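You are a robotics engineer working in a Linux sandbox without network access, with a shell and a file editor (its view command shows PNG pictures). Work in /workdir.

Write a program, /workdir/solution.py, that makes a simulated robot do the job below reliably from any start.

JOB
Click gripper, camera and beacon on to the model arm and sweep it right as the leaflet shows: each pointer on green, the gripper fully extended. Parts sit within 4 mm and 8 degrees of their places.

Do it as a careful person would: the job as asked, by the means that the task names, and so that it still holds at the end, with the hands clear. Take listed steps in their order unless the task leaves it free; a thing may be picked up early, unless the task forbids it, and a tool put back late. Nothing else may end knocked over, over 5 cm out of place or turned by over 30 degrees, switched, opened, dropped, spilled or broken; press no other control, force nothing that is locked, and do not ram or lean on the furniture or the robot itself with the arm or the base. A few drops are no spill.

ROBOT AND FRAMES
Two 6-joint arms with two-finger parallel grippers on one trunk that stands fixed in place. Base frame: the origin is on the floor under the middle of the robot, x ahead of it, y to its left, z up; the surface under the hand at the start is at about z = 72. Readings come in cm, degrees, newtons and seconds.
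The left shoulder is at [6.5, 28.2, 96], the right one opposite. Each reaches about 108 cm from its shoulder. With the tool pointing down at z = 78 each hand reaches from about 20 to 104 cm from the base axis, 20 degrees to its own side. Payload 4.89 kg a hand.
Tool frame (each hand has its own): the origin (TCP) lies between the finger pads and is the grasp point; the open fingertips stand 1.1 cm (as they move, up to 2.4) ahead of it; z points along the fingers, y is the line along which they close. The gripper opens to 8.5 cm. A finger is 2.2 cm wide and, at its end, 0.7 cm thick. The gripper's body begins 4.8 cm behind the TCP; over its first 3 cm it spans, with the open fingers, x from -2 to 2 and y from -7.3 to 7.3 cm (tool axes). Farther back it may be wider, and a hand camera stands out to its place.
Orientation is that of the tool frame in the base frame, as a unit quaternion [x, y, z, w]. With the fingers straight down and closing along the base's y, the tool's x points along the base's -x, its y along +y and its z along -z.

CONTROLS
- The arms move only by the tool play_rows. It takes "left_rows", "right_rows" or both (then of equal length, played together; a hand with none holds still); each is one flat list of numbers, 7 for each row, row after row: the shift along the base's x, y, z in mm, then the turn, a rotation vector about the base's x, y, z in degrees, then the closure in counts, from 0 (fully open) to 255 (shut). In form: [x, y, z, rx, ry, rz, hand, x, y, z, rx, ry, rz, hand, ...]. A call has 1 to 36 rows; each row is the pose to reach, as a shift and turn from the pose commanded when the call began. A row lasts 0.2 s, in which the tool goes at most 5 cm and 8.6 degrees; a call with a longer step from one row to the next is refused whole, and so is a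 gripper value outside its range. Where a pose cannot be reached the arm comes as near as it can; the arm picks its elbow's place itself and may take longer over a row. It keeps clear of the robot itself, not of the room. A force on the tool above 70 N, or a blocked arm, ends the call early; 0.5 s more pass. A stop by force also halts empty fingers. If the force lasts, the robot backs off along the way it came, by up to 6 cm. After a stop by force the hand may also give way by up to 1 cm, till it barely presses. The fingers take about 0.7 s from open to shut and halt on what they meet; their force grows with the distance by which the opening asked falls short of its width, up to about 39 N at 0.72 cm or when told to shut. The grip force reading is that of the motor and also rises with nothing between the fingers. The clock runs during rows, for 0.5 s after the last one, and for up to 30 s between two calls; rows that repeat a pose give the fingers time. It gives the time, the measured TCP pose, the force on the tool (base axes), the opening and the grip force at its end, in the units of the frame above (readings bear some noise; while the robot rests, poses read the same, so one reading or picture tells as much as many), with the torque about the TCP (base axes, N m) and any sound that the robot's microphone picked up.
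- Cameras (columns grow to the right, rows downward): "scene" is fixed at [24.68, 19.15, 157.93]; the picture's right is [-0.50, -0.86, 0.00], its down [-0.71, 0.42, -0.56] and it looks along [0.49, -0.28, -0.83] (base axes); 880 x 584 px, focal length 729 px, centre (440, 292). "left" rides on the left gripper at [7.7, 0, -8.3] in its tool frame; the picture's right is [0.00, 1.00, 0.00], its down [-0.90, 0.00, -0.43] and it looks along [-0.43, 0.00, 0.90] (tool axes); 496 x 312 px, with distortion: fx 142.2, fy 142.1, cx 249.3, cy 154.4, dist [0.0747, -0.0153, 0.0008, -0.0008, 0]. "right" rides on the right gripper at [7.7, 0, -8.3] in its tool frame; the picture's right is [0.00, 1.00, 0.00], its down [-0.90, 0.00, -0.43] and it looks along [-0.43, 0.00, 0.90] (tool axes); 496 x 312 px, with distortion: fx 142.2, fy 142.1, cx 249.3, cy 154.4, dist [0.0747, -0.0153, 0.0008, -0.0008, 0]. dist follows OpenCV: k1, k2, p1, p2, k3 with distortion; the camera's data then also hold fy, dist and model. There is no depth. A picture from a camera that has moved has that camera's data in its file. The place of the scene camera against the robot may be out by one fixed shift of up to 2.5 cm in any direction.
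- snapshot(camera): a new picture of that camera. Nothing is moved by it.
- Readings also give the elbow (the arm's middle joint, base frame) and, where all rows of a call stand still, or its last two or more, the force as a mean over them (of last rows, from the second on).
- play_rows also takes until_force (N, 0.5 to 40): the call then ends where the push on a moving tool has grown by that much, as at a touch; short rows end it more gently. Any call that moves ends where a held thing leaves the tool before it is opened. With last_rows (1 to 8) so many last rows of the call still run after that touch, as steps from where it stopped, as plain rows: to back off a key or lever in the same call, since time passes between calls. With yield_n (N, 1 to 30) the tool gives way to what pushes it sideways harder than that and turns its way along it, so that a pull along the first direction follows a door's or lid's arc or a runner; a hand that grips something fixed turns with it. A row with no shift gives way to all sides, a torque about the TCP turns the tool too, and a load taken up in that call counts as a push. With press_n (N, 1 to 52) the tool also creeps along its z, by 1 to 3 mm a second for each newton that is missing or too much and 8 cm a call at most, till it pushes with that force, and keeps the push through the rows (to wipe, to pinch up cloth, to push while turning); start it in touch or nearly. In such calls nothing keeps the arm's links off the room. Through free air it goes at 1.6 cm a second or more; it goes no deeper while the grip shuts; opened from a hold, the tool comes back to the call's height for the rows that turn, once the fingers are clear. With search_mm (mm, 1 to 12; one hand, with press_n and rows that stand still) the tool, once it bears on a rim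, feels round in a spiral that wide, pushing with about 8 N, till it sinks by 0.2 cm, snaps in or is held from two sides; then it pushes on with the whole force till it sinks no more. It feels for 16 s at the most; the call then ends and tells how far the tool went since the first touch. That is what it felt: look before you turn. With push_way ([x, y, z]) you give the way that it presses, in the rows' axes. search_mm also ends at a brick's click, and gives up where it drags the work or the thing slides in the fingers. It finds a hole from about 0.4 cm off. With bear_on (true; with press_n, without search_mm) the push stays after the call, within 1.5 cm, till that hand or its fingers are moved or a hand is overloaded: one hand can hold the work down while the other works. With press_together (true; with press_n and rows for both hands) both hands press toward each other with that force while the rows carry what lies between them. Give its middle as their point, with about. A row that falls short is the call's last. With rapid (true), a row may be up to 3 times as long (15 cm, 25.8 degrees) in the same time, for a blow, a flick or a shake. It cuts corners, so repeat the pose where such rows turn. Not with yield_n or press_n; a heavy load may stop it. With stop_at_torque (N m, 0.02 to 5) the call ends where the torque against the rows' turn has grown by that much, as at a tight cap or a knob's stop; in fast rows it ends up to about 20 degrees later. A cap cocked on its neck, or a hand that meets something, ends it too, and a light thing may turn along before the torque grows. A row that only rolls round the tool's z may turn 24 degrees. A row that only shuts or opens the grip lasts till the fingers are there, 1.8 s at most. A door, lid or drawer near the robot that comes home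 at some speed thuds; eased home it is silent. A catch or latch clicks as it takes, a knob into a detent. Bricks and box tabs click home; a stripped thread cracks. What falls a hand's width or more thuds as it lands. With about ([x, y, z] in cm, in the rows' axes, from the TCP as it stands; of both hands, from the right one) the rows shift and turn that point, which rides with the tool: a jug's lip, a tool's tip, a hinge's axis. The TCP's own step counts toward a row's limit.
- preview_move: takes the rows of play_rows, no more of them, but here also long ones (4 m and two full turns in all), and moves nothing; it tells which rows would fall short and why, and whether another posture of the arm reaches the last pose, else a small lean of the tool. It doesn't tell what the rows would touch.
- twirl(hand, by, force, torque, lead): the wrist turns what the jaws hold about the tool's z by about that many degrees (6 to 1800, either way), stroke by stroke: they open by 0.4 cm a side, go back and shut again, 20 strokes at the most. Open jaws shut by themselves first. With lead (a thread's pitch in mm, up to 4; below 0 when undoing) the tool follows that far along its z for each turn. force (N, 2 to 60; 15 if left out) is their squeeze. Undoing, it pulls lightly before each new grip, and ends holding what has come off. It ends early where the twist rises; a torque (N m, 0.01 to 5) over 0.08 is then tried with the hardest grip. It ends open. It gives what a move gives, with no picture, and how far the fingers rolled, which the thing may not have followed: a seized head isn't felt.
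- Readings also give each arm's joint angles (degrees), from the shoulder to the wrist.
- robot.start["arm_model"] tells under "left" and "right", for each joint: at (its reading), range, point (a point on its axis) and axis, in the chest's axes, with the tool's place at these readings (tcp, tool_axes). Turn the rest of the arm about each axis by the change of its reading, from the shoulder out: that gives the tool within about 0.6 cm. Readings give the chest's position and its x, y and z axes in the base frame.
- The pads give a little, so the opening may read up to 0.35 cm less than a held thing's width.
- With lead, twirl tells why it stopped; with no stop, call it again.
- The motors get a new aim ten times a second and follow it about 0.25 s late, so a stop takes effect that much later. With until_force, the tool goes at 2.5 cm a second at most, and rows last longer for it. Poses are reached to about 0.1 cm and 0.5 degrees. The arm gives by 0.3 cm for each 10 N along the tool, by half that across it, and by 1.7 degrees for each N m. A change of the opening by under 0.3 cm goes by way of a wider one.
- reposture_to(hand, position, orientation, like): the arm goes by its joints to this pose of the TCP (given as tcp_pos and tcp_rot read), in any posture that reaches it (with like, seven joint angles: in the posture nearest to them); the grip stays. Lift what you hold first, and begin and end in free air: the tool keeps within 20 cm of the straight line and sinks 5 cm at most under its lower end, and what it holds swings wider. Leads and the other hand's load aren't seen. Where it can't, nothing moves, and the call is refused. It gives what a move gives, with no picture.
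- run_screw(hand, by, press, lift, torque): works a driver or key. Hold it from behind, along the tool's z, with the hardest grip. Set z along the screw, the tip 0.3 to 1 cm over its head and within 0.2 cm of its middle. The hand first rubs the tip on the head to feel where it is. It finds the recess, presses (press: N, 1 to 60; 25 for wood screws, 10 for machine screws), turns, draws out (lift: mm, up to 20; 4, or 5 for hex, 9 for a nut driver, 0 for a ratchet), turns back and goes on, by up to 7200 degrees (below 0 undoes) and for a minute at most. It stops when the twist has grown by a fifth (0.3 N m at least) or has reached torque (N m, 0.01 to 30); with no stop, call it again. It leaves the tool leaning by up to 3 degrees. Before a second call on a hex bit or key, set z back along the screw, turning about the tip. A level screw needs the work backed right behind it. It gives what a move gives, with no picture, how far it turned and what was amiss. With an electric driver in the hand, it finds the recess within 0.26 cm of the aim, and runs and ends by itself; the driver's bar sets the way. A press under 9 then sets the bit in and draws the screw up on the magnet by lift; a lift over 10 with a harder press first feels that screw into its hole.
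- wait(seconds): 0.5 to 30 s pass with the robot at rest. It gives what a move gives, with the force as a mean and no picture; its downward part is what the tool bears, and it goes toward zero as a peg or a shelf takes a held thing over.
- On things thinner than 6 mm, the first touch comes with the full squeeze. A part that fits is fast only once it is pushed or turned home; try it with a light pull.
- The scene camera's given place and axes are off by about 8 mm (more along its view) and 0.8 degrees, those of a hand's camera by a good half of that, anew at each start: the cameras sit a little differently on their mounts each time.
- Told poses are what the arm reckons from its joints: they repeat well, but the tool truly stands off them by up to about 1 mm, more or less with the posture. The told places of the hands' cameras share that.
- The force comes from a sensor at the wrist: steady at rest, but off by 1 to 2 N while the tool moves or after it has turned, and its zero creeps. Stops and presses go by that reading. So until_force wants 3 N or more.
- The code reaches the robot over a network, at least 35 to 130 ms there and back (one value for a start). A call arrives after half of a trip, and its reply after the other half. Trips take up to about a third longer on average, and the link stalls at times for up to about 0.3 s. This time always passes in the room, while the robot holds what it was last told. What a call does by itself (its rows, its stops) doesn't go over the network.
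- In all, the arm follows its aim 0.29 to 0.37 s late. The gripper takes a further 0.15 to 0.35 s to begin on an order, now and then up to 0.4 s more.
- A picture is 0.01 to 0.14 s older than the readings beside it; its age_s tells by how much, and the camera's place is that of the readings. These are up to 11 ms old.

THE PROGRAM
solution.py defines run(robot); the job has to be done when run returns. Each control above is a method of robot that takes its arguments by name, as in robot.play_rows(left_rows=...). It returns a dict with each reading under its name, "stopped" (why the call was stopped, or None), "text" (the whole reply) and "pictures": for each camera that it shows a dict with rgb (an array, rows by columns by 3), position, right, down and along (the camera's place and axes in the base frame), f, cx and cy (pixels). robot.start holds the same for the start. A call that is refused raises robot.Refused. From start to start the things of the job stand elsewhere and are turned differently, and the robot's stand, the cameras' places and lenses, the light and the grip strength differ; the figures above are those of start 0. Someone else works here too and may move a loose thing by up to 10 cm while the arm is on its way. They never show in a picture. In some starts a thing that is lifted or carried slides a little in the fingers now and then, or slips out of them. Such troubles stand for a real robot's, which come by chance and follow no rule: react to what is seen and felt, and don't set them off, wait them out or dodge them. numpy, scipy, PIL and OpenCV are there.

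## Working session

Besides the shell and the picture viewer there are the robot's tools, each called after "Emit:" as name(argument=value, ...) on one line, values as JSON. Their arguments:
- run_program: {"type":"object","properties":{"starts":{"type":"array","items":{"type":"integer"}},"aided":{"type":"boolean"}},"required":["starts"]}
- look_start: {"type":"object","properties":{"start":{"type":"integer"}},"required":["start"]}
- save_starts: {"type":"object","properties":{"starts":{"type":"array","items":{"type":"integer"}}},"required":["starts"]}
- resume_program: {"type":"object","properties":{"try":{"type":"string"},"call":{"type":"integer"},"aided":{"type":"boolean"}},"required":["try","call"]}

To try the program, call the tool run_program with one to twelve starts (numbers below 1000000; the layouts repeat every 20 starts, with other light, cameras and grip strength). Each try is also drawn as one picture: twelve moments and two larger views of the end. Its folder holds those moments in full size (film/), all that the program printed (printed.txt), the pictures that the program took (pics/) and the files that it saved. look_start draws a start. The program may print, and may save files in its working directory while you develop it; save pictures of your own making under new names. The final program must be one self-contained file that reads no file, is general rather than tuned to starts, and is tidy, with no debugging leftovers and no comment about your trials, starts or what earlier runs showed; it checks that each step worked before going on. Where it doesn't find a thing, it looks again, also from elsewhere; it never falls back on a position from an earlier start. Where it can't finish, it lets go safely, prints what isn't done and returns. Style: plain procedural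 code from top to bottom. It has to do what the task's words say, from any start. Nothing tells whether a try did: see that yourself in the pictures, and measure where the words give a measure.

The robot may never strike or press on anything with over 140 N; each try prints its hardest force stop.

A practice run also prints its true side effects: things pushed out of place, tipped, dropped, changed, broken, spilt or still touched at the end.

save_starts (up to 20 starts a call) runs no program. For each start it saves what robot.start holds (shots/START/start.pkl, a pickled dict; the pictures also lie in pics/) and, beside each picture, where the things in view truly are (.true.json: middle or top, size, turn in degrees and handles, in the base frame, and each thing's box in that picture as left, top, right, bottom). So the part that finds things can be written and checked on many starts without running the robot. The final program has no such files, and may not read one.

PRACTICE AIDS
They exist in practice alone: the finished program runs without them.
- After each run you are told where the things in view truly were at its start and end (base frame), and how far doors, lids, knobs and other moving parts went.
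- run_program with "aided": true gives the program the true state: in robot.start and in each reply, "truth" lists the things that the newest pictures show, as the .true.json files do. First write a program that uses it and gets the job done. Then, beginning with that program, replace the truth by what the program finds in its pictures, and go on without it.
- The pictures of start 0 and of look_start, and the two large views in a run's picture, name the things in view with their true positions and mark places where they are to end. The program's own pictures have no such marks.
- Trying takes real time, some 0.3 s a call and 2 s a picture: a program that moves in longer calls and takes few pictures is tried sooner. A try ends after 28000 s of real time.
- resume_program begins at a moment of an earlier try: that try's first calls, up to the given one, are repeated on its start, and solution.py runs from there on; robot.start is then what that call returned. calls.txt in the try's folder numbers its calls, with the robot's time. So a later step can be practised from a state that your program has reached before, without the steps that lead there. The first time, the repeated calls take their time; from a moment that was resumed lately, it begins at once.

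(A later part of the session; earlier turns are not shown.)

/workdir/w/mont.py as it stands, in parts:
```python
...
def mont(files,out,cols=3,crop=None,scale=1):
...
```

```bash
cd /workdir; cat w/src/60_finding.py w/src/70_looking.py
```

```text
# ---------------------------------------------------------------- finding things in pictures

def make_view(hand, picture):
    image = balanced(picture["rgb"])
    return SimpleNamespace(hand=hand, lens=picture, image=image, tones=(image @ OPPONENT.T).astype(np.float32),
                           told=camera_frame(picture), opening=round(min(hand.opening, FULLY_OPEN), 1))


def snapshot(cell, hand):
    return make_view(hand, cell.robot.snapshot(camera=hand.side)["pictures"][hand.side])


def from_base(view):
    """The base frame as the camera sees it, with the error of the camera's mount taken out."""
    return inv(view.told @ view.hand.mount_error)


def from_tool(view):
    return inv(view.hand.mount @ view.hand.mount_error)


def own_hand(view, with_load=True):
    """The solids of the hand that carries the camera, and of what it holds, in the camera's frame."""
    pieces = [(from_tool(view), hand_solids(view.opening))]
    if view.hand.held and with_load:
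        pieces.append((from_tool(view) @ view.hand.hold, PARTS[view.hand.held].solids))
    return placed(pieces)


def known_solids(cell, view, but=None):
    """The model and the loose parts in the camera's frame."""
    return placed([(from_base(view), standing_model(cell) + loose_solids(cell, but))])


def fit(views, bodies, frames_at, backdrops, spread, reaches):
    """Moves bodies until their outlines lie on the edges in the views.

    frames_at(change, view) gives the bodies' frames in the camera's frame, and spread tells how large each
    number of the change is likely to be. Returns the change, and the share of the outlines that matches."""
    spread = np.array(spread, float)
    change, match = np.zeros(len(spread)), 0.0
    body_of = np.array([k for k, solids in enumerate(bodies) for _ in solids])
    for reach in reaches:
        misses, weights = [], []
        for view, backdrop in zip(views, backdrops):
            frames = np.array([frames_at(change + step, view) for step in np.vstack([0 * spread, np.diag(spread) / 100])])
            edges = find_edges(view, placed(zip(frames[0], bodies)) + backdrop, len(body_of), reach)
            if edges is not None:
                moves = (frames @ inv(frames[0]))[:, body_of[edges.owner], :3]
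                points = dot(moves[..., :3], edges.points[:, None]) + moves[..., 3]
                misses.append(dot(pixels_of(view, points) - edges.pixels, edges.normal))
                weights.append(edges.weight)
        if not misses:
            return change, 0.0
        misses, weights = np.hstack(misses), np.hstack(weights)
        miss, slopes, step = misses[0], (misses[1:] - misses[0]).T * 100, 0 * spread
        for _ in range(6):
            trust = slopes.T * weights / (1 + ((miss + slopes @ step) / (0.35 * reach)) ** 2) / max(1, reach / 2) ** 2
            step = np.linalg.solve(trust @ slopes + np.eye(len(spread)), -trust @ miss - change / spread)
        change = change + step * spread
        match = dot(weights, np.exp(-((miss + slopes @ step) / 0.8) ** 2)) / (len(miss) + 10)
    return change, match


def best_of(results):
    """Of pairs of a frame and its match, the one that matches best."""
    return max(results, key=lambda result: result[1])


def changed_model(cell, change):
    return frame(change[:3]) @ cell.base @ spin(Z, change[3]), cell.joints + change[4:9]


def fit_model(cell, views, slack, reaches, least=MATCH):
    """Fits the model's place and joints, given how far off they may be. False if its outlines are not there."""
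    def frames_at(change, view):
        return from_base(view) @ link_frames(*changed_model(cell, change))

    backdrops = [own_hand(view) + placed([(from_base(view), loose_solids(cell))]) for view in views]
    spread = slack * np.array([1, 1, 0.5, 3, 5, 5, 5, 7, 0.6])
    change, match = fit(views, model_solids(cell), frames_at, backdrops, spread, reaches)
    if match > least:
        cell.base, cell.joints = changed_model(cell, change)
        cell.table = cell.base[2, 3]
    return match > least


def fit_mount(cell, hand, views):
    """Finds how the hand's camera truly sits, from the model seen from several sides and from the finger pads."""
    def frames_at(change, view):
        error = inv(frame(change[9:12], change[12:]))
        return [*(error @ from_base(view) @ link_frames(*changed_model(cell, change))), error @ from_tool(view)]

    pads = hand_solids(views[0].opening)[:2]
    backdrops = [own_hand(view)[2:] + placed([(from_base(view), loose_solids(cell))]) for view in views]
    spread = [0.7, 0.7, 0.5, 2, 3, 3, 3, 4, 0.3, 0.3, 0.3, 0.4, 0.6, 0.6, 0.6]
    change, match = fit(views, model_solids(cell) + [pads], frames_at, backdrops, spread, (8, 6, 4, 3, 2, 1.5))
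    if match > MATCH:
        cell.base, cell.joints = changed_model(cell, change)
        cell.table = cell.base[2, 3]
        hand.mount_error, hand.calibrated = hand.mount_error @ frame(change[9:12], change[12:]), True
    return match > MATCH


def fit_part(cell, name, pose, views, spread, reaches):
    """Fits a part from a first guess of its frame. Returns the frame and how well it matches."""
    middle = frame(carry(pose, Z * PARTS[name].middle))

    def moved(change):
        return middle @ frame(change[:3], change[3:]) @ inv(middle) @ pose

    backdrops = [own_hand(view) + known_solids(cell, view, name) for view in views]
    change, match = fit(views, [PARTS[name].solids], lambda change, view: [from_base(view) @ moved(change)],
                        backdrops, spread, reaches)
    return moved(change), match


def fit_hold(cell, hand, view):
    """Measures how the part lies between the pads, where it may have slid down or swung, if it can be seen."""
    part = PARTS[hand.held]
    middle = frame(carry(hand.hold, Z * np.mean(part.band)))
    backdrop = own_hand(view, with_load=False) + known_solids(cell, view)
    down = unit(hand.tool[2, :3] * [-1, 0, -1])

    def attempt(slid, swung):
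        def moved(change):
            shift = down * (slid + change[0]) + np.cross(Y, down) * change[1]
            return middle @ frame(shift, Y * (swung + change[2])) @ inv(middle) @ hand.hold

        change, match = fit([view], [part.solids], lambda change, _: [from_tool(view) @ moved(change)], [backdrop],
                            (0.12, 0.05, 0.8 + 1.5 * (slid > 0) + abs(swung) / 4), (3, 2, 1.5))
        return moved(change), match - 0.06 * (slid > 0) - 0.2 * (swung != 0)

    hold, match = best_of(attempt(*guess) for guess in product((0, 0.25, 0.5, 0.8), (0, -14, 14)))
    if match > ROUGH_MATCH:
        hand.hold = hold


def resting_poses(name, spot, tilt, rolls=(0, 45, 90, 135)):
    """The frames of a part that rests at this tilt with its middle over a spot."""
    part = PARTS[name]
    rolls = rolls if tilt == 90 and part.symmetry > 90 else (0,)
    turns = [spin(X, tilt) @ spin(Z, roll) @ frame(-Z * part.middle) for roll in rolls]
    return [frame(spot - Z * carry(turn, corners_of(name))[:, 2].min(), Z * yaw) @ turn
            for turn in turns for yaw in range(0, 360 if tilt == 90 else part.symmetry, 30)]


def fit_resting(cell, name, spot, views):
    """The frame of a part that stands, lies or leans near a spot, and how well it matches."""
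    results = []
    for tilts, lean in (((0,), 1.5), ((90, 180), 10)):
        rough = [fit_part(cell, name, pose, views, (0.8, 0.8, 0.7, lean, lean, 20), (7, 5, 3, 2))
                 for tilt in tilts for pose in resting_poses(name, spot, tilt)]
        results += [fit_part(cell, name, pose, views, (0.3, 0.3, 0.2, lean, lean, 8), (3, 2, 1.5, 1.5))
                    for pose, _ in sorted(rough, key=lambda result: -result[1])[:4]]
        pose, match = best_of(results)
        if match > GOOD_MATCH:
            break
    return pose, match


def uncovered(view, solids):
    """A picture that is 1 where none of the solids (in the camera's frame) is seen, and NaN where one is."""
    rows, columns = view.image.shape[:2]
    lens = view.lens
    pixels = np.stack(np.meshgrid(np.arange(1.0, columns, 2), np.arange(1.0, rows, 2)), -1)
    matrix = np.array([[lens["f"], 0, lens["cx"]], [0, lens["fy"], lens["cy"]], [0, 0, 1]])
    rays = cv2.undistortPoints(pixels.reshape(-1, 1, 2), matrix, np.array(lens["dist"]))[:, 0]
    hits = first_hit(solids, np.c_[rays, np.ones(len(rays))])[0].reshape(pixels.shape[:2]) >= 0
    covered = cv2.resize(cv2.dilate(hits.astype(np.uint8), np.ones((5, 5))), (columns, rows))
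    return np.where(covered, np.nan, 1).astype(np.float32)


def showing(view, colour):
    """1 where the picture has this colour, else 0. Plain is the bare table."""
    hue, strength, light = cv2.split(cv2.cvtColor(view.image, cv2.COLOR_RGB2HSV))
    if colour == "black":
        return (light < 0.36) & (strength * light < 0.09)
    if colour == "pale":
        return (light > 0.45) & (strength < 0.25)
    if colour == "plain":
        return (light > 0.65) & (strength < 0.2) & (abs(cv2.blur(light, (2, 2)) - cv2.blur(light, (9, 9))) < 0.035)
    low, high, least = HUES[colour]
    return (hue > low) & (hue < high) & (strength > least) & (light > 0.2)


def layers(views, images, points):
    """What each view's image shows at a 2-D array of points of the room."""
    return np.array([read(image, pixels_of(view, carry(from_base(view), points))) for view, image in zip(views, images)])


def colour_map(views, masks, colour, height):
    """For each cell of the map, the share of the views that see the colour there at this height."""
    seen = layers(views, [showing(view, colour) * mask for view, mask in zip(views, masks)], MAP + Z * height)
    return np.nansum(seen, 0) / np.maximum(np.isfinite(seen).sum(0), 2)


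def blobs(share, size):
    """Keeps the spots of about this size in a map and drops the wide patches."""
    return cv2.GaussianBlur(share, (0, 0), size / 3 / CELL) - 1.5 * cv2.GaussianBlur(share, (0, 0), 1.6 * size / CELL)


def find_model(cell, views):
    """Tries every place and heading of the model against its coloured spots, and fits the best one."""
    masks = [uncovered(view, own_hand(view)) for view in views]
    frames = link_frames(np.eye(4), cell.joints)
    spots = [carry(frames[link], place) for _, link, place in LANDMARKS]
    maps = [np.sqrt(blobs(colour_map(views, masks, mark[0], cell.table + spot[2]), 3).clip(0))
            for mark, spot in zip(LANDMARKS, spots)]
    best = 0
    for yaw in range(0, 360, 2):
        shifts = carry(spin(Z, yaw), spots)[:, :2] / CELL
        score = sum(np.roll(share, -shift.round().astype(int), (0, 1)) for share, shift in zip(maps, shifts))
        if score.max() > best:
            best, base = score.max(), frame(MAP[np.unravel_index(score.argmax(), score.shape)] + Z * cell.table, Z * yaw)
    if best > 0:
        before, cell.base = cell.base, base
        if fit_model(cell, views, 0.5, (6, 4, 3, 2, 2), ROUGH_MATCH):
            return True
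        cell.base = before
    return False


def find_spots(cell, name, views):
    """The likeliest spots of the table round the model for a part, by its colour."""
    part = PARTS[name]
    masks = [uncovered(view, own_hand(view) + [s for s in known_solids(cell, view, name) if s.colour not in ("grey", "white")])
             for view in views]
    on_table = cv2.GaussianBlur(colour_map(views, masks, "pale", cell.table), (0, 0), 3.5 / CELL)
    score = blobs(colour_map(views, masks, part.colour, cell.table + part.middle), 2.2) * (2 * on_table - 0.5).clip(0, 1)
    score *= (1 - (norm((MAP - cell.base[:3, 3])[..., :2], axis=-1) / 54) ** 4).clip(0)
    score[least_gap(MAP[:, :, None] + Z * (cell.table + 2), 0, cell.leaflet) < -1] = 0
    score[least_gap(MAP[:, :, None] + Z * (cell.table + 4), 0, standing_model(cell)) < 0.5] = 0
    spots = []
    while len(spots) < 3 and score.max() > 0.07:
        spots.append(MAP[np.unravel_index(score.argmax(), score.shape)] + Z * cell.table)
        score[norm((MAP - spots[-1])[..., :2], axis=-1) < 5] = 0
    return spots


def find_leaflet(cell, views):
    """The leaflet as an obstacle: the leaning plane on which all views agree about the print. None if there is none."""
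    inks = []
    for view in views:
        light = view.image.mean(2)
        ink = cv2.morphologyEx(light, cv2.MORPH_BLACKHAT, np.ones((7, 7))).clip(0, 0.35)
        inks.append((cv2.GaussianBlur(ink, (0, 0), 1.2) - cv2.GaussianBlur(ink, (0, 0), 5))
                    * uncovered(view, own_hand(view) + known_solids(cell, view)))
    along = np.arange(-45, 45, 0.6)
    sheet = along[:, None, None] * Y + np.linspace(0.15, 0.95, 30)[:, None] * LEAFLET_TOP
    window = int(LEAFLET_WIDTH / 0.6) - 3

    def agreement(place):
        pose = frame((place[0], cell.base[1, 3] + 20, cell.table), Z * place[1])
        seen = layers(views, inks, carry(pose, sheet))
        pairs = (np.nansum(seen, 0) ** 2 - np.nansum(seen ** 2, 0)) / np.maximum(np.isfinite(seen).sum(0), 2) ** 2
        sums = np.convolve(pairs.mean(1), np.ones(window) / window, "valid")
        return pose @ frame(Y * (along[sums.argmax()] + 0.3 * window)), sums.max()

    rough = max(product(np.arange(65, 115, 1.5), range(-40, 41, 4)), key=lambda place: agreement(place)[1])
    pose, score = best_of(agreement(np.add(rough, step)) for step in product((-1, -0.5, 0, 0.5, 1), range(-3, 4)))
    side = [(-0.8, 0, 0), LEAFLET_TOP + (-0.4, 0, 0.8), LEAFLET_TOP + (7, 0, 0.8), (20.5, 0, 0)]
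    corners = [corner + Y * end for corner in side for end in span(LEAFLET_WIDTH + 6)]
    return [solid("white", carry(pose, corners))] if score > 1e-5 else None


# ---------------------------------------------------------------- looking about

# From where the left hand looks over the table: x, y and how far it leans forward. The right hand mirrors them.
STATIONS = [(66, 25, 8), (56, 15, -5), (68, 7, 8), (56, -3, -5), (66, -11, 8), (68, -6, 42), (68, 9, 42), (68, 24, 42)]


def use(cell, hand):
    """Makes this the working hand: the other one is parked, and its camera is calibrated."""
    for other in cell.hands.values():
        if other is not hand:
            park(cell, other)
    cell.hand = hand
    for _ in range(3):
        if not hand.calibrated:
            views = look(cell, model_middle(cell), 20, 6)
            if len(views) < 4 or not fit_mount(cell, hand, views):
                survey(cell)
    if not hand.calibrated:
        raise Stuck(f"the {hand.side} camera does not make out the model")


def model_middle(cell):
    return link_frames(cell.base, cell.joints)[[2, 3, 5], :3, 3].mean(0)


def look(cell, target, distance, count, views=()):
    """Adds views of a point, taken by the working hand from different sides, until there are so many."""
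    hand, views, solids = cell.hand, list(views), obstacles(cell) + cell.hand.neighbour
    if not hand.held:
        if clearance(hand.arm, hand.aim, hand_balls(FULLY_OPEN), solids) < 0.3:
            travel(cell, hand, hand.aim @ frame(-Z * STANDOFF))
        set_opening(hand, FULLY_OPEN)
    ways = np.array(list(product(range(0, 360, 30), (12, 32, 52), range(0, 360, 90), (1, 1.25, 1.7))))
    eyes = np.array([frame(target, Z * heading) @ spin(Y, 180 - slant) @ frame(-Z * distance * far, Z * twist)
                     for heading, slant, twist, far in ways])
    tools = eyes @ inv(hand.mount)
    costs = strain(hand.arm, tools) + 2.5 * (ways[:, 3] - 1) + cell.random.uniform(0, 0.1, len(ways))
    costs += 2 * np.maximum(tools[:, 2, 2] + 0.75, 0)
    while len(views) < count and np.isfinite(costs).any():
        effort = abs(posture(hand.arm, tools) - posture(hand.arm, hand.aim)).max(1)
        alike = sum(np.maximum(eyes[:, :3, 2] @ view.told[:3, 2] - 0.6, 0) * 8
                    + np.maximum(eyes[:, :3, 0] @ view.told[:3, 0], 0) * (count > 3) for view in views)
        best = np.argmin(costs + 0.6 * effort + alike)
        costs[best] = np.inf
        sight = np.linspace(eyes[best, :3, 3], target - 5 * eyes[best, :3, 2], 12)
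        if least_gap(sight, 0, solids) > 0.5 and travel(cell, hand, tools[best], 2.5):
            views.append(snapshot(cell, hand))
    return views


def survey(cell):
    """Looks over the whole table from high up, and finds the model and the leaflet. Returns the views."""
    hand = cell.hand
    side = np.sign(hand.arm.foot[1])
    for attempt in range(3):
        shift = np.array([-4, -7 * side, 2]) * attempt + cell.random.uniform(-1.5, 1.5, 3) * [1, 1, 0]
        views = [snapshot(cell, hand) for x, y, lean in STATIONS
                 if travel(cell, hand, frame(shift + (x, y * side, 104), Y * (180 - lean)), 2.5)]
        if views and find_model(cell, views):
            cell.leaflet = find_leaflet(cell, views) or cell.leaflet
            if cell.leaflet:
                cell.overview = views
                return views
    raise Stuck("the model or its leaflet is nowhere to be seen")


def look_at_model(cell, views=(), count=2):
    """Measures the model anew with the working hand, and searches for it if it has been moved."""
    for attempt in range(3):
        views = look(cell, model_middle(cell), 20, count, views)
        if fit_model(cell, views, 0.4, (7, 5, 3, 2, 1.5)):
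            return views
        if attempt or not views or not find_model(cell, views):
            survey(cell)
        views = ()
    raise Stuck("the model cannot be made out")


def use_nearer(cell, point):
    """Changes hands if a point is far for the working hand and well nearer for the other one."""
    use(cell, min(cell.hands.values(), key=lambda hand: max(norm((point - hand.arm.foot)[:2]), 80) - 8 * (hand is cell.hand)))


def look_at_part(cell, name, guess):
    """Measures a loose part at a guessed frame, or near it. False if it is not there."""
    for attempt in range(4):
        cell.loose[name], middle = guess, carry(guess, Z * PARTS[name].middle)
        use_nearer(cell, middle)
        views = look(cell, middle, 17, 3)
        if len(views) < 2:
            break
        spots = {norm((spot - middle)[:2]): spot for spot in find_spots(cell, name, views)}
        pose, match = fit_part(cell, name, guess, views, (0.3, 0.3, 0.2, 1.5, 1.5, 5), (4, 3, 2, 1.5))
        match *= name in cell.matches and match > MATCH
        if match < GOOD_MATCH and min(spots, default=9) < 3:
            pose, match = best_of([(pose, match), fit_resting(cell, name, spots[min(spots)], views)])
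        if match > (FAIR_MATCH if attempt else MATCH):
            cell.loose[name], cell.matches[name] = pose, match
            return True
        cell.matches.pop(name, None)
        guess = pose if match > FAIR_MATCH else next((frame(spot) for away, spot in spots.items() if 3 <= away < 25), None)
        if guess is None:
            break
    del cell.loose[name]
    return False


def look_at_seat(cell, name):
    """Measures a part that has fallen on to its seat. False if it is not there."""
    guess = seat_of(cell, name) @ frame(Z * 0.4)
    views = look(cell, carry(guess, Z * 1.5), 16, 3)
    pose, match = fit_part(cell, name, guess, views, (0.3, 0.3, 0.4, 4, 4, 6), (6, 4, 3, 2, 1.5))
    if match > MATCH:
        cell.loose[name], cell.matches[name] = pose, match
    return match > MATCH


def locate(cell, name):
    """Measures a loose part where it was last seen, or else searches its seat and the table for it."""
    if name in cell.loose and look_at_part(cell, name, cell.loose[name]) or look_at_seat(cell, name):
        return
    for _ in range(3):
        if any(look_at_part(cell, name, frame(spot)) for spot in find_spots(cell, name, survey(cell))):
            return
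    raise Stuck(f"the {name} is nowhere to be seen")


def begin(robot):
    """The state of the work: the hands, and what is known of the things on the table."""
    cell = SimpleNamespace(robot=robot, hands={}, hand=None, table=72.0, base=None, joints=PACKED, leaflet=[],
                           loose={}, matches={}, seated=[], latched=dict.fromkeys(PARTS, False), overview=[],
                           failures=0, random=np.random.default_rng(0))
    for side, sign in (("left", 1), ("right", -1)):
        cell.hands[side] = SimpleNamespace(
            side=side, arm=measure_arm(robot.start, side), closure=0, held=None, hold=None, mount_error=np.eye(4),
            calibrated=False, home=frame((44, 29 * sign, 106), Y * 180),
            neighbour=[block("hand", (22, 51), tuple(sorted((-20 * sign, -50 * sign))), (0, 145))])
    take_readings(cell, robot.start)
    for side, hand in cell.hands.items():
        hand.aim, hand.mount = hand.tool, inv(hand.tool) @ camera_frame(robot.start["pictures"][side])
    return cell


def take_stock(cell):
    """Finds the model, the leaflet and, roughly, the loose parts."""
    park(cell, cell.hands["right"])
    cell.hand = cell.hands["left"]
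    views = survey(cell)
    for name in reversed(PARTS):
        if name not in cell.seated:
            for spot in find_spots(cell, name, views)[:1]:
                cell.loose[name] = frame(spot)
    use(cell, cell.hand)
```

```bash
cd /workdir; cat w/src/80_plans.py; cat w/hooks.py w/build.py w/mont.py; ls runs/028_start205/pics | head -100 | tr '\n' ' '
```

```text
# ---------------------------------------------------------------- choosing grasps

PITCHES = (0, 4, 8, 12, 16, 25, 35, 47, 60)
# The middle of the open table beside the model, in its base's frame.
BESIDE = (-6, 18, 0)


def supposing(cell, **changes):
    """The state of the work as it would be after some changes."""
    return SimpleNamespace(**{**vars(cell), **changes})


def pinch(roll, pitch, height, depth, shift, width):
    """The tool frame that pinches a body lying along z at a height, with the fingertips so deep past its axis."""
    return frame(Z * height, Z * roll) @ spin(Y, 180 + pitch) @ frame((shift, 0, depth - fingertip(width)))


def covered(grasp, width, band, face=0.0):
    """How much of a band of the body lies between the pads, as a mean over a face of this width."""
    points = np.linspace(*band, 30)[:, None, None] * Z + np.linspace(*span(face), 15)[:, None] * np.cross(Z, grasp[:3, 1])
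    points = carry(inv(grasp), points)
    return np.mean((abs(points[..., 0]) < 1.1) & (points[..., 2] < fingertip(width))) * (band[1] - band[0])


def backed(tools):
    """The frames on the way from each tool frame straight back to its standoff."""
    return tools[..., None, :, :] @ np.array([frame(-Z * back) for back in np.linspace(0, STANDOFF, 5)])


def raised(tools, way):
    return np.array([frame(way * height) for height in (0, 1, 2.2, 3.5)]) @ tools[..., None, :, :]


def way_out(pose):
    """The direction in which a part is taken off its seat or off the table."""
    return pose[:3, 2] if pose[2, 2] > 0.7 else Z


def tightness(gaps, least):
    return 3 * max(least + 0.4 - gaps.min(), 0) if gaps.min() > least else np.inf


def hand_costs(cell):
    costs = [0.8 * (hand is not cell.hand) + 0.4 * (not hand.calibrated) for hand in cell.hands.values()]
    return costs + cell.random.uniform(0, 1.5 * cell.failures, 2)


def cheapest(cell, costs, extra):
    """The index of the least cost when an extra cost, which is slow to work out, is added; None if all are infinite.

    After failures the costs are shaken, so that another way is tried."""
    costs = costs + cell.random.uniform(0, 0.4 * cell.failures, costs.shape)
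    best, least, patience = None, np.inf, 150
    for index in zip(*np.unravel_index(np.argsort(costs, axis=None), costs.shape)):
        patience -= best is not None
        if costs[index] >= least or patience < 0:
            break
        total = costs[index] + extra(*index)
        if total < least:
            best, least = index, total
    return best


@lru_cache(maxsize=None)
def exact_grasps(name, pitches, floor):
    """The grasps in a part's frame that hold it squarely, by roll and kind, with their costs and widths."""
    part = PARTS[name]
    grasps, costs = [], []
    pitches = {sign * pitch for sign in (1, -1) for pitch in pitches}
    for pitch, depth, shift in product(sorted(pitches), (-0.2, 0.1, 0.4, 0.8), part.shifts):
        sine, cosine = np.sin(np.radians(pitch)), np.cos(np.radians(pitch))
        height = max(floor, part.floor) + depth * cosine + 1.1 * abs(sine) - shift * sine
        rolls = [pinch(roll, pitch, height, depth, shift, width) for roll, width in part.widths.items()]
        bite = covered(rolls[0], part.widths[0], part.band, part.face)
        if bite > 0.4 and (abs(pitch) > 20 or depth == 0.4):
            grasps.append(rolls)
            costs.append((pitch / 40) ** 2 + 0.3 * abs(shift) - 3 * bite)
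    return SimpleNamespace(frames=np.swapaxes(grasps, 0, 1), costs=np.tile(costs, (len(part.widths), 1)) - min(costs),
                           widths=part.widths, symmetry=part.symmetry, solids=part.solids)


def plan_carry(cell, name, grasps, source, targets):
    """A hand and a grasp that take a part from one frame and put it at one of several. None if there are none."""
    hands, sites, around = list(cell.hands.values()), [source, *targets], obstacles(cell, name)
    ways = [Z] + [way_out(target) for target in targets]
    rolls, widths = np.array(list(grasps.widths.items())).T

    @lru_cache(maxsize=None)
    def site_cost(which, site, roll, kind):
        arm, tool, solids = hands[which].arm, sites[site] @ grasps.frames[roll, kind], around + hands[which].neighbour
        opened = clearance(arm, backed(tool), hand_balls(widths[roll] + SPARE), solids + placed([(sites[site], grasps.solids)]))
        return tightness(opened, 0.25) + tightness(clearance(arm, raised(tool, ways[site]), hand_balls(widths[roll]), solids), 0.12)

    def extra(which, first, target, second, kind):
        cost = site_cost(which, 0, first, kind)
        return cost + site_cost(which, target + 1, second, kind) if np.isfinite(cost) else cost

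    strains = np.array([[strain(hand.arm, np.concatenate([backed(pose @ grasps.frames), raised(pose @ grasps.frames, way)], 2)).max(2)
                         for pose, way in zip(sites, ways)] for hand in hands])
    take = strains[:, 0] + grasps.costs + hand_costs(cell)[:, None, None]
    put = strains[:, 1:] + np.linspace(0, 1.5, len(targets))[:, None, None]
    misfit = np.where((rolls[:, None] - rolls) % grasps.symmetry, np.inf, 0)
    best = cheapest(cell, take[:, :, None, None] + put[:, None] + misfit[:, None, :, None], extra)
    if best is None:
        return None
    which, first, target, second, kind = best
    return SimpleNamespace(hand=hands[which], grasp=grasps.frames[first, kind], width=widths[first],
                           target=targets[target], turn=spin(Z, rolls[second] - rolls[first]))


def plan_seating(cell, name, source):
    return plan_carry(cell, name, exact_grasps(name, PITCHES, HIGH_FLOOR), source, [seat_of(cell, name)])


def free_spots(cell, name):
    """Spots of bare table beside the model, far from the table's edge, with room to stand a part on; the best first."""
    masks = [uncovered(view, own_hand(view, with_load=False)) for view in cell.overview]
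    bare = cv2.erode(cv2.GaussianBlur(colour_map(cell.overview, masks, "plain", cell.table), (0, 0), 1.5), np.ones((17, 17)))
    points = MAP[::5, ::5] + Z * cell.table
    gaps = least_gap(points[:, :, None] + Z * 1.1, 3, standing_model(cell) + loose_solids(cell, name) + cell.leaflet)
    score = 6 * bare[::5, ::5] + np.minimum(gaps, 3.5) - norm((points - carry(cell.base, BESIDE))[..., :2], axis=-1) / 6
    score[(bare[::5, ::5] < 0.6) | (gaps < 1.5)] = -np.inf
    spots = []
    while len(spots) < 5 and np.isfinite(score.max()):
        spots.append(points[np.unravel_index(score.argmax(), score.shape)])
        score[norm(points - spots[-1], axis=-1) < 7] = -np.inf
    return spots


def plan_standing(cell, name):
    """A plan to stand a part on a free spot, from where it can be taken anew; one that is upside down is laid there."""
    pose, spots = cell.loose[name], free_spots(cell, name)
    if pose[2, 2] < -0.7:
        targets = [lying for spot in spots[:2] for lying in resting_poses(name, spot, 90, (0, 90))[::2]]
        return plan_carry(cell, name, exact_grasps(name, (120, 135), HIGH_FLOOR), pose, targets)
    targets = [frame(spot, Z * yaw) for spot in spots for yaw in range(0, PARTS[name].symmetry, 45)]
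    grasps = exact_grasps(name, PITCHES, HIGH_FLOOR) if pose[2, 2] > 0.7 else exact_grasps(name, (25, 35, 47, 60, 68), 0)
    return plan_carry(cell, name, grasps, pose, targets)


def plan_shifting(cell, name):
    """A plan to take a part round its middle, however it rests, and to lay it on a free spot, top toward the robot."""
    pose = cell.loose[name]
    upright = spin(Z, np.degrees(np.arctan2(pose[1, 2], pose[0, 2])))
    corners = carry(inv(upright) @ pose, corners_of(name))
    low, high = corners.min(0), corners.max(0)
    upright = upright @ frame((*(low + high)[:2] / 2, max(low[2], cell.table)))
    widths = {roll: round(np.ptp(corners @ spin(Z, roll)[:3, 1]) + 0.3, 1) for roll in range(0, 360, 15)}
    pitches = np.array([0, -18, 18, -34, 34, -48, 48, -60, 60])
    heights = 0.35 + 0.55 * np.cos(np.radians(pitches)) + 1.1 * abs(np.sin(np.radians(pitches)))
    frames = np.array([[pinch(roll, pitch, height, 0.55, 0, 2.0) for pitch, height in zip(pitches, heights)] for roll in widths])
    grasps = SimpleNamespace(frames=frames, costs=1.5 * np.array(list(widths.values()))[:, None] + (pitches / 40) ** 2,
                             widths=widths, symmetry=360, solids=[])
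    targets = [frame(spot, Z * yaw) for yaw, spot in product((180, 135, 225, 90, 270, 0), free_spots(cell, name))]
    plan = plan_carry(cell, name, grasps, upright, targets)
    if plan:
        plan.grasp, plan.target = upright @ plan.grasp, plan.target @ inv(upright) @ pose
    return plan


@lru_cache(maxsize=None)
def handle_of(joint):
    """What is pinched to move a joint: the link, the solid, its width, the grasps in the link's frame and their costs."""
    if joint in ("wrist", "slide"):
        kinds = product((90, 270), range(-90, 91, 15), (4.3,), (0.5, 0.9), (-0.7, 0, 0.7))
        grasps = [pinch(*kind, 2.38) for kind in kinds]
        bites = np.array([covered(grasp, 2.38, (3.8, 4.8)) for grasp in grasps])
        return 5, COLLAR, 2.38, np.array(grasps), np.where(bites > 0.65, 3 * (1 - bites), np.inf)
    link, tube, width, middle = (3, FOREARM_TUBE, 2.13, 4.35) if joint == "elbow" else (2, UPPER_TUBE, 2.3, 4.85)
    kinds = np.array(list(product(range(0, 360, 15), (55, 72, 90, 108, 125, -55, -72, -90, -108, -125), (-0.7, 0, 0.7))))
    grasps = [spin(X, -90) @ pinch(roll, pitch, middle + along, 1.0, 0, width) for roll, pitch, along in kinds]
    return link, tube, width, np.array(grasps), ((abs(kinds[:, 1]) - 90) / 45) ** 2 + 0.2 * abs(kinds[:, 2] - 0.3)


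def plan_stroke(cell, joint, goal):
    """A hand and a grasp that lead a joint a little past a goal, or else part of the way."""
    index, hands = JOINTS.index(joint), list(cell.hands.values())
    link, handle, width, grasps, grasp_costs = handle_of(joint)
    now = cell.joints[index]
    overrun = OVERRUN[index] * (1 + 0.2 * cell.failures) * (1 if joint == "slide" else np.sign(goal - now))
    ways = [np.linspace(now, now + share * (goal + overrun - now), 6) for share in (1, 0.55, 0.35)]
    stages = [[supposing(cell, joints=np.where(np.arange(5) == index, value, cell.joints)) for value in way] for way in ways]
    frames = np.array([[link_frames(cell.base, stage.joints) for stage in way] for way in stages])
    tools = frames[:, None, :, link] @ grasps[:, None]
    links = model_solids(cell, (handle, BARREL if handle is COLLAR else None))
    still = room(cell) + loose_solids(cell) + placed(zip(frames[0, 0, :index + 1], links))
    moving = placed(zip(frames[0, 0, index + 1:], links[index + 1:]))
    first, lasts = obstacles(cell), [obstacles(way[-1]) for way in stages]

    def extra(which, way, grasp):
        arm, path, other = hands[which].arm, tools[way, grasp], hands[which].neighbour
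        return (tightness(clearance(arm, path, hand_balls(width), still + other), 0.25)
                + tightness(clearance(arm, path[:1], hand_balls(width), moving), 0.05 if handle is COLLAR else 0.25)
                + tightness(clearance(arm, backed(path[0]), hand_balls(width + SPARE), first + other), 0.3)
                + tightness(clearance(arm, backed(path[-1]), hand_balls(width + SPARE), lasts[way] + other), 0.3))

    every = np.concatenate([tools, backed(tools[:, :, 0]), backed(tools[:, :, -1])], 2)
    costs = np.array([strain(hand.arm, every).max(2) for hand in hands]) + grasp_costs
    best = cheapest(cell, costs + hand_costs(cell)[:, None, None] + np.array([0, 2.0, 4.0])[:, None], extra)
    if best is None:
        raise Stuck(f"no hand can get at the {joint}")
    return SimpleNamespace(hand=hands[best[0]], link=link, width=width, grasp=grasps[best[2]], end=ways[best[1]][-1])


import time,traceback,sys,numpy as np
from types import SimpleNamespace
NAMES={'gripper':'model gripper','camera':'model camera','beacon':'beacon'}
def install(g,rec,verbose=True,drop=False):
    np.set_printoptions(precision=2,suppress=True,linewidth=200)
    G=SimpleNamespace(**g); last=SimpleNamespace(match=0,t0=time.process_time())
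    def wrap(name,after=None,before=None):
        f=g[name]
        def w(*a,**k):
            pre=before(*a,**k) if before else None
            r=f(*a,**k)
            if after: after(r,pre,*a,**k)
            return r
        g[name]=w
    def P(*a): print(f'[{rec.n}]',*a,flush=True)
    def tj():
        T=rec.truth
        try: return np.array([T['turret']['now'],T['upper arm']['now']+90,T['forearm']['now'],T['wrist']['now'],T['slide']['now']])
        except KeyError: return None
    def merr(cell):
        j=tj()
        if j is None: return f'{cell.base[:3,3]} {cell.joints}'
        return f"db{cell.base[:3,3]-(rec.truth['turret']['pivot'][:2]+[72])} yaw{np.degrees(np.arctan2(cell.base[1,0],cell.base[0,0])):.1f} j{j} dj{cell.joints-j}"
    def perr(name,pose):
        t=rec.truth.get(NAMES[name])
        if not t: return str(pose[:3,3])
        h={'gripper':2.2,'camera':1.9,'beacon':1.9}[name]
        return f"d{G.carry(pose,G.Z*h)-t['centre']} dyaw{(np.degrees(np.arctan2(pose[1,0],pose[0,0]))-t['yaw']+90)%180-90:.0f} tilt{np.degrees(np.arccos(min(1,pose[2,2]))):.0f}/{t['tilt']}"
    wrap('fit',lambda r,*a:setattr(last,'match',round(float(r[1]),2)))
    wrap('fit_mount',lambda r,p,cell,hand,v:(verbose or last.match<.6) and P('mount',hand.side,r,last.match,hand.mount_error[:3,3],merr(cell)))
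    wrap('survey',lambda r,p,cell:(verbose or rec.n>25) and P('survey',cell.leaflet[0].centre))
    wrap('locate',lambda r,p,cell,n:(verbose or cell.matches[n]<.56) and P('locate',n,round(cell.matches[n],2),perr(n,cell.loose[n])))
    wrap('look_at_part',lambda r,p,cell,n,gs:r or P('  not at',gs[:3,3]))
    wrap('still_there',lambda r,p,cell,n:(verbose or not r or last.match<.33) and P('  there',r,last.match,perr(n,cell.loose[n])))
    wrap('pick_up',lambda r,p,cell,n,pl:P('pick',n,r,pl.hand.side,'w',pl.width,pl.hand.opening,'tilt%.0f'%np.degrees(np.arccos(-pl.grasp[2,2]))))
    def hold(r,p,cell,hand,v):
        d=G.difference(p,hand.hold)
        if verbose or np.linalg.norm(d[0])>.12 or abs(d[1][1])>2: P('  hold',d[0],d[1][1].round(1),perr(hand.held,hand.tool@hand.hold))
    wrap('fit_hold',hold,lambda cell,hand,v:hand.hold)
    wrap('fit_model',lambda r,p,cell,views,*a:(not r or (verbose and len(views)==1)) and P('  model',r,len(views),last.match,merr(cell) if cell.base is not None else ''))
    wrap('look_at_model',lambda r,p,cell,*a,**k:verbose and P('look',last.match,merr(cell)))
    log=[]
    def fol(r,p,cell,hand,tools,**k):
        d=G.difference(tools[-1],hand.tool); log.append((d[0],hand.force,hand.opening,d[1]))
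    wrap('follow',fol)
    def push(r,p,cell,hand,home,way):
        if verbose or r or len(log)>4: P('push',r,hand.side,G.difference(home,hand.tool)[0],'Fz',[round(float((l[1]-p)@way),1) for l in log],'F',log[-1][1]-p if log else '')
    wrap('push_home',push,lambda cell,hand,*a:(log.clear(),hand.force)[1])
    wrap('shift_part',lambda r,p,cell,n:P('shift',n,r,cell.hand.side,cell.loose[n][:3,3]))
    wrap('look_at_seat',lambda r,p,cell,n:P('  on seat?',n,r,last.match))
    wrap('set_down',lambda r,p,cell,hand,pose:r and P('set_down',pose[:3,3]))
    last.tf=-1
    def trav(r,p,cell,hand,goal,*a):
        if not r and last.tf!=rec.n and not a: last.tf=rec.n; P('  travel failed',hand.side,goal[:3,3],hand.tool[:3,3])
    wrap('travel',trav)
    def seat(r,p,cell,n,v):
        if verbose or n not in cell.seated or last.match<.5: P('seat',n,n in cell.seated,last.match,perr(n,G.seat_of(cell,n)))
    wrap('check_seat',seat)
    def stroke(r,p,cell,j,pl):
        if verbose or j=='slide' or len(log)<6 or max(np.linalg.norm(l[1]-log[2][1]) for l in log[3:])>12: P('stroke',j,pl.hand.side,round(pl.end,1),'op',[l[2] for l in log[3:-2]][::2],'dF',[int(np.linalg.norm(l[1]-log[2][1])) for l in log[3:]] if len(log)>3 else log)
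    wrap('stroke',stroke,lambda *a:log.clear())
    wrap('set_joint',lambda r,p,cell,j,*a:verbose or p==rec.n or P(j,cell.hand.side[0],cell.joints.round(1)),lambda *a:rec.n)
    def keep(cell,*a):
        import pickle,os
        d=dict(vars(cell)); d['robot']=None; d['overview']=[]; d['reply']=None
        pickle.dump(d,open(os.path.join(getattr(rec,'dir','.') if 'dir' in vars(rec) else '.',f'cell_{rec.n}.pkl'),'wb'))
    for n in ('click_on','set_joint','inspect'): wrap(n,None,keep)
    wrap('clear_hands',lambda r,p,cell:P('end',merr(cell),cell.seated,'cpu',round(time.process_time()-last.t0)))
    def rest(r,p,cell,n,spot,views):
        import pickle
        if 'dir' not in vars(rec):
            d=dict(vars(cell)); d['robot']=None; d['overview']=[]; d['reply']=None
            with open('rest.pkl','ab') as f: pickle.dump((rec.n,SimpleNamespace(**d),n,spot,views,rec.truth.get(NAMES[n]),r),f)
    wrap('fit_resting',rest)
    if drop:
        f0=g['follow']; done=set(); rng=np.random.default_rng(int(abs(rec.start['left_tcp_pos'][0])*100)+drop)
        mode={n:rng.choice(['way','way','end','seat']) for n in NAMES}
        def follow(cell,hand,tools,**k):
            tools=list(tools); n=hand.held
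            if n and n not in done and (len(tools)>15 if mode[n]!='seat' else np.linalg.norm((tools[-1]@hand.hold)[:3,3]-G.seat_of(cell,n)[:3,3])<2):
                done.add(n); cut=len(tools) if mode[n]=='seat' else int(len(tools)*(rng.uniform(.15,.8) if mode[n]=='way' else rng.uniform(.8,1)))
                f0(cell,hand,tools[:cut]); G.set_opening(hand,hand.opening+1); f0(cell,hand,[hand.aim]*4)
                if mode[n]=='seat': f0(cell,hand,G.straight(hand.aim,G.frame(G.Z*3.5)@hand.aim))
                hand.closure=255; f0(cell,hand,[hand.aim]*4); P('TEST DROP',n,mode[n],hand.tool[:3,3],hand.opening)
                return False
            return f0(cell,hand,tools,**k)
        g['follow']=follow
import glob,sys
s=''.join(open(f).read() for f in sorted(glob.glob('/workdir/w/src/*.py')))
mode=sys.argv[1] if len(sys.argv)>1 else 'dev'
RES=''
if len(sys.argv)>2:
    RES=f'''    devrun.resume(globals(), {sys.argv[2]}, {sys.argv[3]})
'''
if mode!='final':
    s+=f'''

_run = run
def run(robot):
    import sys, traceback
    sys.path.insert(0, '/workdir/w')
    import devrun, hooks
    rec = devrun.Rec(robot); hooks.install(globals(), rec, {mode=='dev'}, {int(mode[4:] or 1) if mode.startswith('drop') else 0})
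{RES}    try: _run(rec)
    except Exception: traceback.print_exc(file=sys.stdout)
'''
open('/workdir/solution.py','w').write(s); print(len(s.splitlines()))
import sys
from PIL import Image
def mont(files,out,cols=3,crop=None,scale=1):
    ims=[Image.open(f).convert('RGB') if isinstance(f,str) else Image.fromarray(f) for f in files]
    if crop: ims=[i.crop(crop) for i in ims]
    ims=[i.resize((int(i.width*scale),int(i.height*scale)),Image.BICUBIC) for i in ims]
    w=max(i.width for i in ims);h=max(i.height for i in ims)
    W=Image.new('RGB',(w*cols,h*((len(ims)+cols-1)//cols)))
    for k,i in enumerate(ims): W.paste(i,((k%cols)*w,(k//cols)*h))
    W.save(out)
000_left.json 000_left.png 000_right.json 000_right.png 000_scene.json 000_scene.png 004_left.json 004_left.png 006_left.json 006_left.png 009_left.json 009_left.png 011_left.json 011_left.png 014_left.json 014_left.png 016_left.json 016_left.png 019_left.json 019_left.png 021_left.json 021_left.png 024_left.json 024_left.png 027_left.json 027_left.png 029_left.json 029_left.png 033_left.json 033_left.png 036_left.json 036_left.png 040_left.json 040_left.png 043_left.json 043_left.png 046_left.json 046_left.png 048_left.json 048_left.png 053_left.json 053_left.png 055_left.json 055_left.png 064_left.json 064_left.png 068_left.json 068_left.png 072_left.json 072_left.png 074_left.json 074_left.png 077_left.json 077_left.png 079_left.json 079_left.png 082_left.json 082_left.png 084_left.json 084_left.png 087_left.json 087_left.png 089_left.json 089_left.png 092_left.json 092_left.png 095_left.json 095_left.png 098_left.json 098_left.png 1000_left.json 1000_left.png 1002_left.json 1002_left.png 1004_left.json 1004_left.png 1006_left.json 1006_left.png 1008_left.json 1008_left.png 1010_left.json 1010_left.png 1012_left.json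 1012_left.png 1014_left.json 1014_left.png 1019_right.json 1019_right.png 101_left.json 101_left.png 1031_right.json 1031_right.png 1033_right.json 1033_right.png 1035_right.json 1035_right.png 1037_right.json 1037_right.png 1039_right.json 1039_right.png 
```

```bash
cd /workdir/w; python -c "
from mont import mont
import glob
fs=sorted(glob.glob('../runs/028_start205/film/*.png'))
mont(fs[:6],'/tmp/f1.png',cols=2,scale=1)
mont(fs[6:],'/tmp/f2.png',cols=2,scale=1)
"; cat devrun.py replay.py show.py; sed -n 120,330p ../runs/028_start205/calls.txt | awk '{printf "%s:%s:%s ", $1,$2,substr($4,1,1)}'
```

```text
"""dev wrapper: records replies, logs estimates against truth"""
import pickle,time,traceback,sys,os,numpy as np
sys.path.insert(0,'/workdir/w')
def rundir(run):
    import glob
    return glob.glob('/workdir/runs/%03d_start%s'%(run if isinstance(run,tuple) else (run,'*')))[0]
class Rec:
    def __init__(s,robot):
        s._r=robot; s.start=robot.start; s.Refused=robot.Refused; s.f=open('log.pkl','wb'); pickle.dump(('start',{},robot.start),s.f); s.truth={}; s.n=0; s.note(robot.start)
    def note(s,r):
        s.truth.update({t['name']:t for t in r.get('truth') or []})
    def __getattr__(s,name):
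        def call(**kw):
            r=getattr(s._r,name)(**kw); s.n+=1; pickle.dump((name,kw,r),s.f); s.f.flush(); s.note(r)
            if r.get('stopped') or r.get('heard'): print('   [%d]'%s.n,str(r.get('stopped') or '')[15:70],r.get('heard') or '')
            return r
        return call
class End(BaseException): pass
class Replay:
    class Refused(Exception): pass
    def __init__(s,run,stop=10**9):
        import glob
        s.dir=rundir(run)
        s.f=open(s.dir+'/log.pkl','rb'); s.start=pickle.load(s.f)[2]; s.truth={}; s.n=0; s.stop=stop; s.note(s.start)
    note=Rec.note
    def __getattr__(s,name):
        def call(**kw):
            try: n,k,r=pickle.load(s.f)
            except EOFError: raise End('log ends')
            s.n+=1
            if n!=name or s.n>s.stop: raise End(f'diverged at {s.n}: {n} vs {name}')
            s.note(r)
            if r.get('stopped') or r.get('heard'): print('   [%d]'%s.n,str(r.get('stopped') or '')[15:70],r.get('heard') or '')
            return r
        return call
def entries(run):
    import glob
    f=open(rundir(run)+'/log.pkl','rb')
    while True:
        try: yield pickle.load(f)
        except EOFError: return

def resume(g,run,call):
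    from types import SimpleNamespace
    d=pickle.load(open(rundir(run)+f'/cell_{call}.pkl','rb')); b0=g['begin']
    def begin(robot):
        cell=SimpleNamespace(**d); cell.robot=robot; g['take_readings'](cell,robot.play_rows(left_rows=[0]*6+[cell.hands['left'].closure])); return cell
    g['begin']=begin; g['take_stock']=lambda cell:None; g['part_order']=lambda cell:list(g['PARTS'])
from rp import *
import hooks,sys
a=tuple(map(int,sys.argv[1].split(','))); a=a if len(a)>1 else a[0]
g=load('99'); rp=Replay(a,int(sys.argv[2]) if len(sys.argv)>2 else 10**9); hooks.install(g,rp,False)
try: g['run'](rp)
except End as e: print(e)
import sys,numpy as np
from devrun import entries
from load import load
from types import SimpleNamespace
from scipy.spatial.transform import Rotation as R
np.set_printoptions(precision=2,suppress=True,linewidth=220)
a=sys.argv; run=tuple(map(int,a[1].split(','))); run=run if len(run)>1 else run[0]
lo,hi=int(a[2]),int(a[3])
for i,(n,k,r) in enumerate(entries(run)):
    if lo<=i<=hi:
        side='left' if 'left_rows' in k or k.get('camera')=='left' else 'right'
        if 't' not in r: print(i,n); continue
        T={t['name']:t for t in r.get('truth') or []}
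        j=[T[x]['now'] if x in T else None for x in ('turret','upper arm','forearm','wrist','slide')] if T else ''
        rows=np.reshape(k.get(side+'_rows',[]),(-1,7))
        print(i,n[:5],side[0],len(rows),rows[-1,6] if len(rows) else '',k.get('until_force',''),'t%.0f'%r['t'],np.array(r[side+'_tcp_pos']),R.from_quat(r[side+'_tcp_rot']).as_matrix()[:,2],'F',np.array(r[side+'_ft_force']),'M',np.array(r[side+'_moment']),r[side+'_opening'],r[side+'_finger_force'],(r.get('stopped') or '')[:40],r.get('heard') or '',j)
120:268.9:p 121:269.0:s 122:274.1:p 123:274.2:s 124:276.5:p 125:282.0:p 126:282.1:s 127:285.1:p 128:285.3:s 129:287.1:p 130:289.6:p 131:294.8:p 132:294.9:s 133:297.0:p 134:297.0:s 135:298.5:p 136:300.0:p 137:301.5:p 138:303.1:p 139:304.6:p 140:306.9:p 141:309.1:p 142:309.2:s 143:313.5:p 144:313.6:s 145:318.6:p 146:318.7:s 147:323.4:p 148:323.5:s 149:328.9:p 150:329.0:s 151:334.9:p 152:337.5:p 153:337.6:s 154:345.1:p 155:351.2:p 156:354.7:p 157:354.8:s 158:357.9:p 159:357.9:s 160:360.0:p 161:362.5:p 162:368.5:p 163:370.6:p 164:370.6:s 165:374.0:p 166:376.3:p 167:378.6:p 168:380.7:p 169:380.7:s 170:386.8:p 171:386.8:s 172:392.0:p 173:392.0:s 174:397.3:p 175:400.8:p 176:400.8:s 177:403.9:p 178:404.0:s 179:405.9:p 180:408.3:p 181:414.6:p 182:420.4:p 183:422.1:p 184:422.2:s 185:428.8:p 186:430.3:p 187:430.4:s 188:433.9:p 189:435.7:p 190:438.0:p 191:439.5:p 192:439.6:s 193:444.7:p 194:444.7:s 195:449.6:p 196:449.7:s 197:455.3:p 198:458.8:p 199:458.9:s 200:461.9:p 201:462.0:s 202:463.9:p 203:466.4:p 204:472.8:p 205:478.6:p 206:481.3:p 207:481.4:s 208:483.6:p 209:483.6:s 210:485.1:p 211:486.4:p 212:487.8:p 213:488.9:p 214:489.9:p 215:491.0:p 216:492.9:p 217:493.9:p 218:494.0:s 219:495.7:p 220:497.2:p 221:498.3:p 222:499.3:p 223:500.4:p 224:501.4:p 225:503.3:p 226:504.4:p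 227:504.4:s 228:506.2:p 229:507.6:p 230:508.7:p 231:509.8:p 232:510.8:p 233:511.9:p 234:513.5:p 235:514.6:p 236:514.7:s 237:516.2:p 238:517.7:p 239:518.7:p 240:519.8:p 241:520.9:p 242:521.9:p 243:523.6:p 244:524.6:p 245:524.7:s 246:526.2:p 247:527.5:p 248:528.7:p 249:529.8:p 250:530.8:p 251:531.9:p 252:533.8:p 253:534.8:p 254:534.9:s 255:536.6:p 256:537.9:p 257:539.0:p 258:540.0:p 259:541.1:p 260:542.4:p 261:543.5:p 262:544.8:p 263:545.8:p 264:546.9:p 265:547.9:p 266:549.0:p 267:550.9:p 268:552.6:p 269:559.3:p 270:565.0:p 271:565.0:s 272:568.0:p 273:569.9:p 274:572.1:p 275:573.7:p 276:573.7:s 277:578.8:p 278:578.9:s 279:583.8:p 280:583.8:s 281:585.7:p 282:585.8:s 283:591.7:p 284:591.8:s 285:596.0:p 286:596.0:s 287:604.2:p 288:610.2:p 289:616.1:p 290:617.4:p 291:617.4:s 292:620.5:p 293:620.5:s 294:622.4:p 295:624.5:p 296:626.8:p 297:628.5:p 298:628.5:s 299:632.0:p 300:632.1:s 301:638.0:p 302:640.9:p 303:640.9:s 304:646.4:p 305:652.3:p 306:655.6:p 307:658.6:p 308:660.7:p 309:663.1:p 310:668.2:p 311:668.3:s 312:671.5:p 313:673.3:p 314:675.6:p 315:677.9:p 316:678.0:s 317:684.1:p 318:685.4:p 319:685.5:s 320:691.5:p 321:693.2:p 322:693.2:s 323:702.5:p 324:707.3:p 325:707.4:s 326:710.5:p 327:710.5:s 328:712.4:p 329:714.9:p 330:721.1:p 
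```

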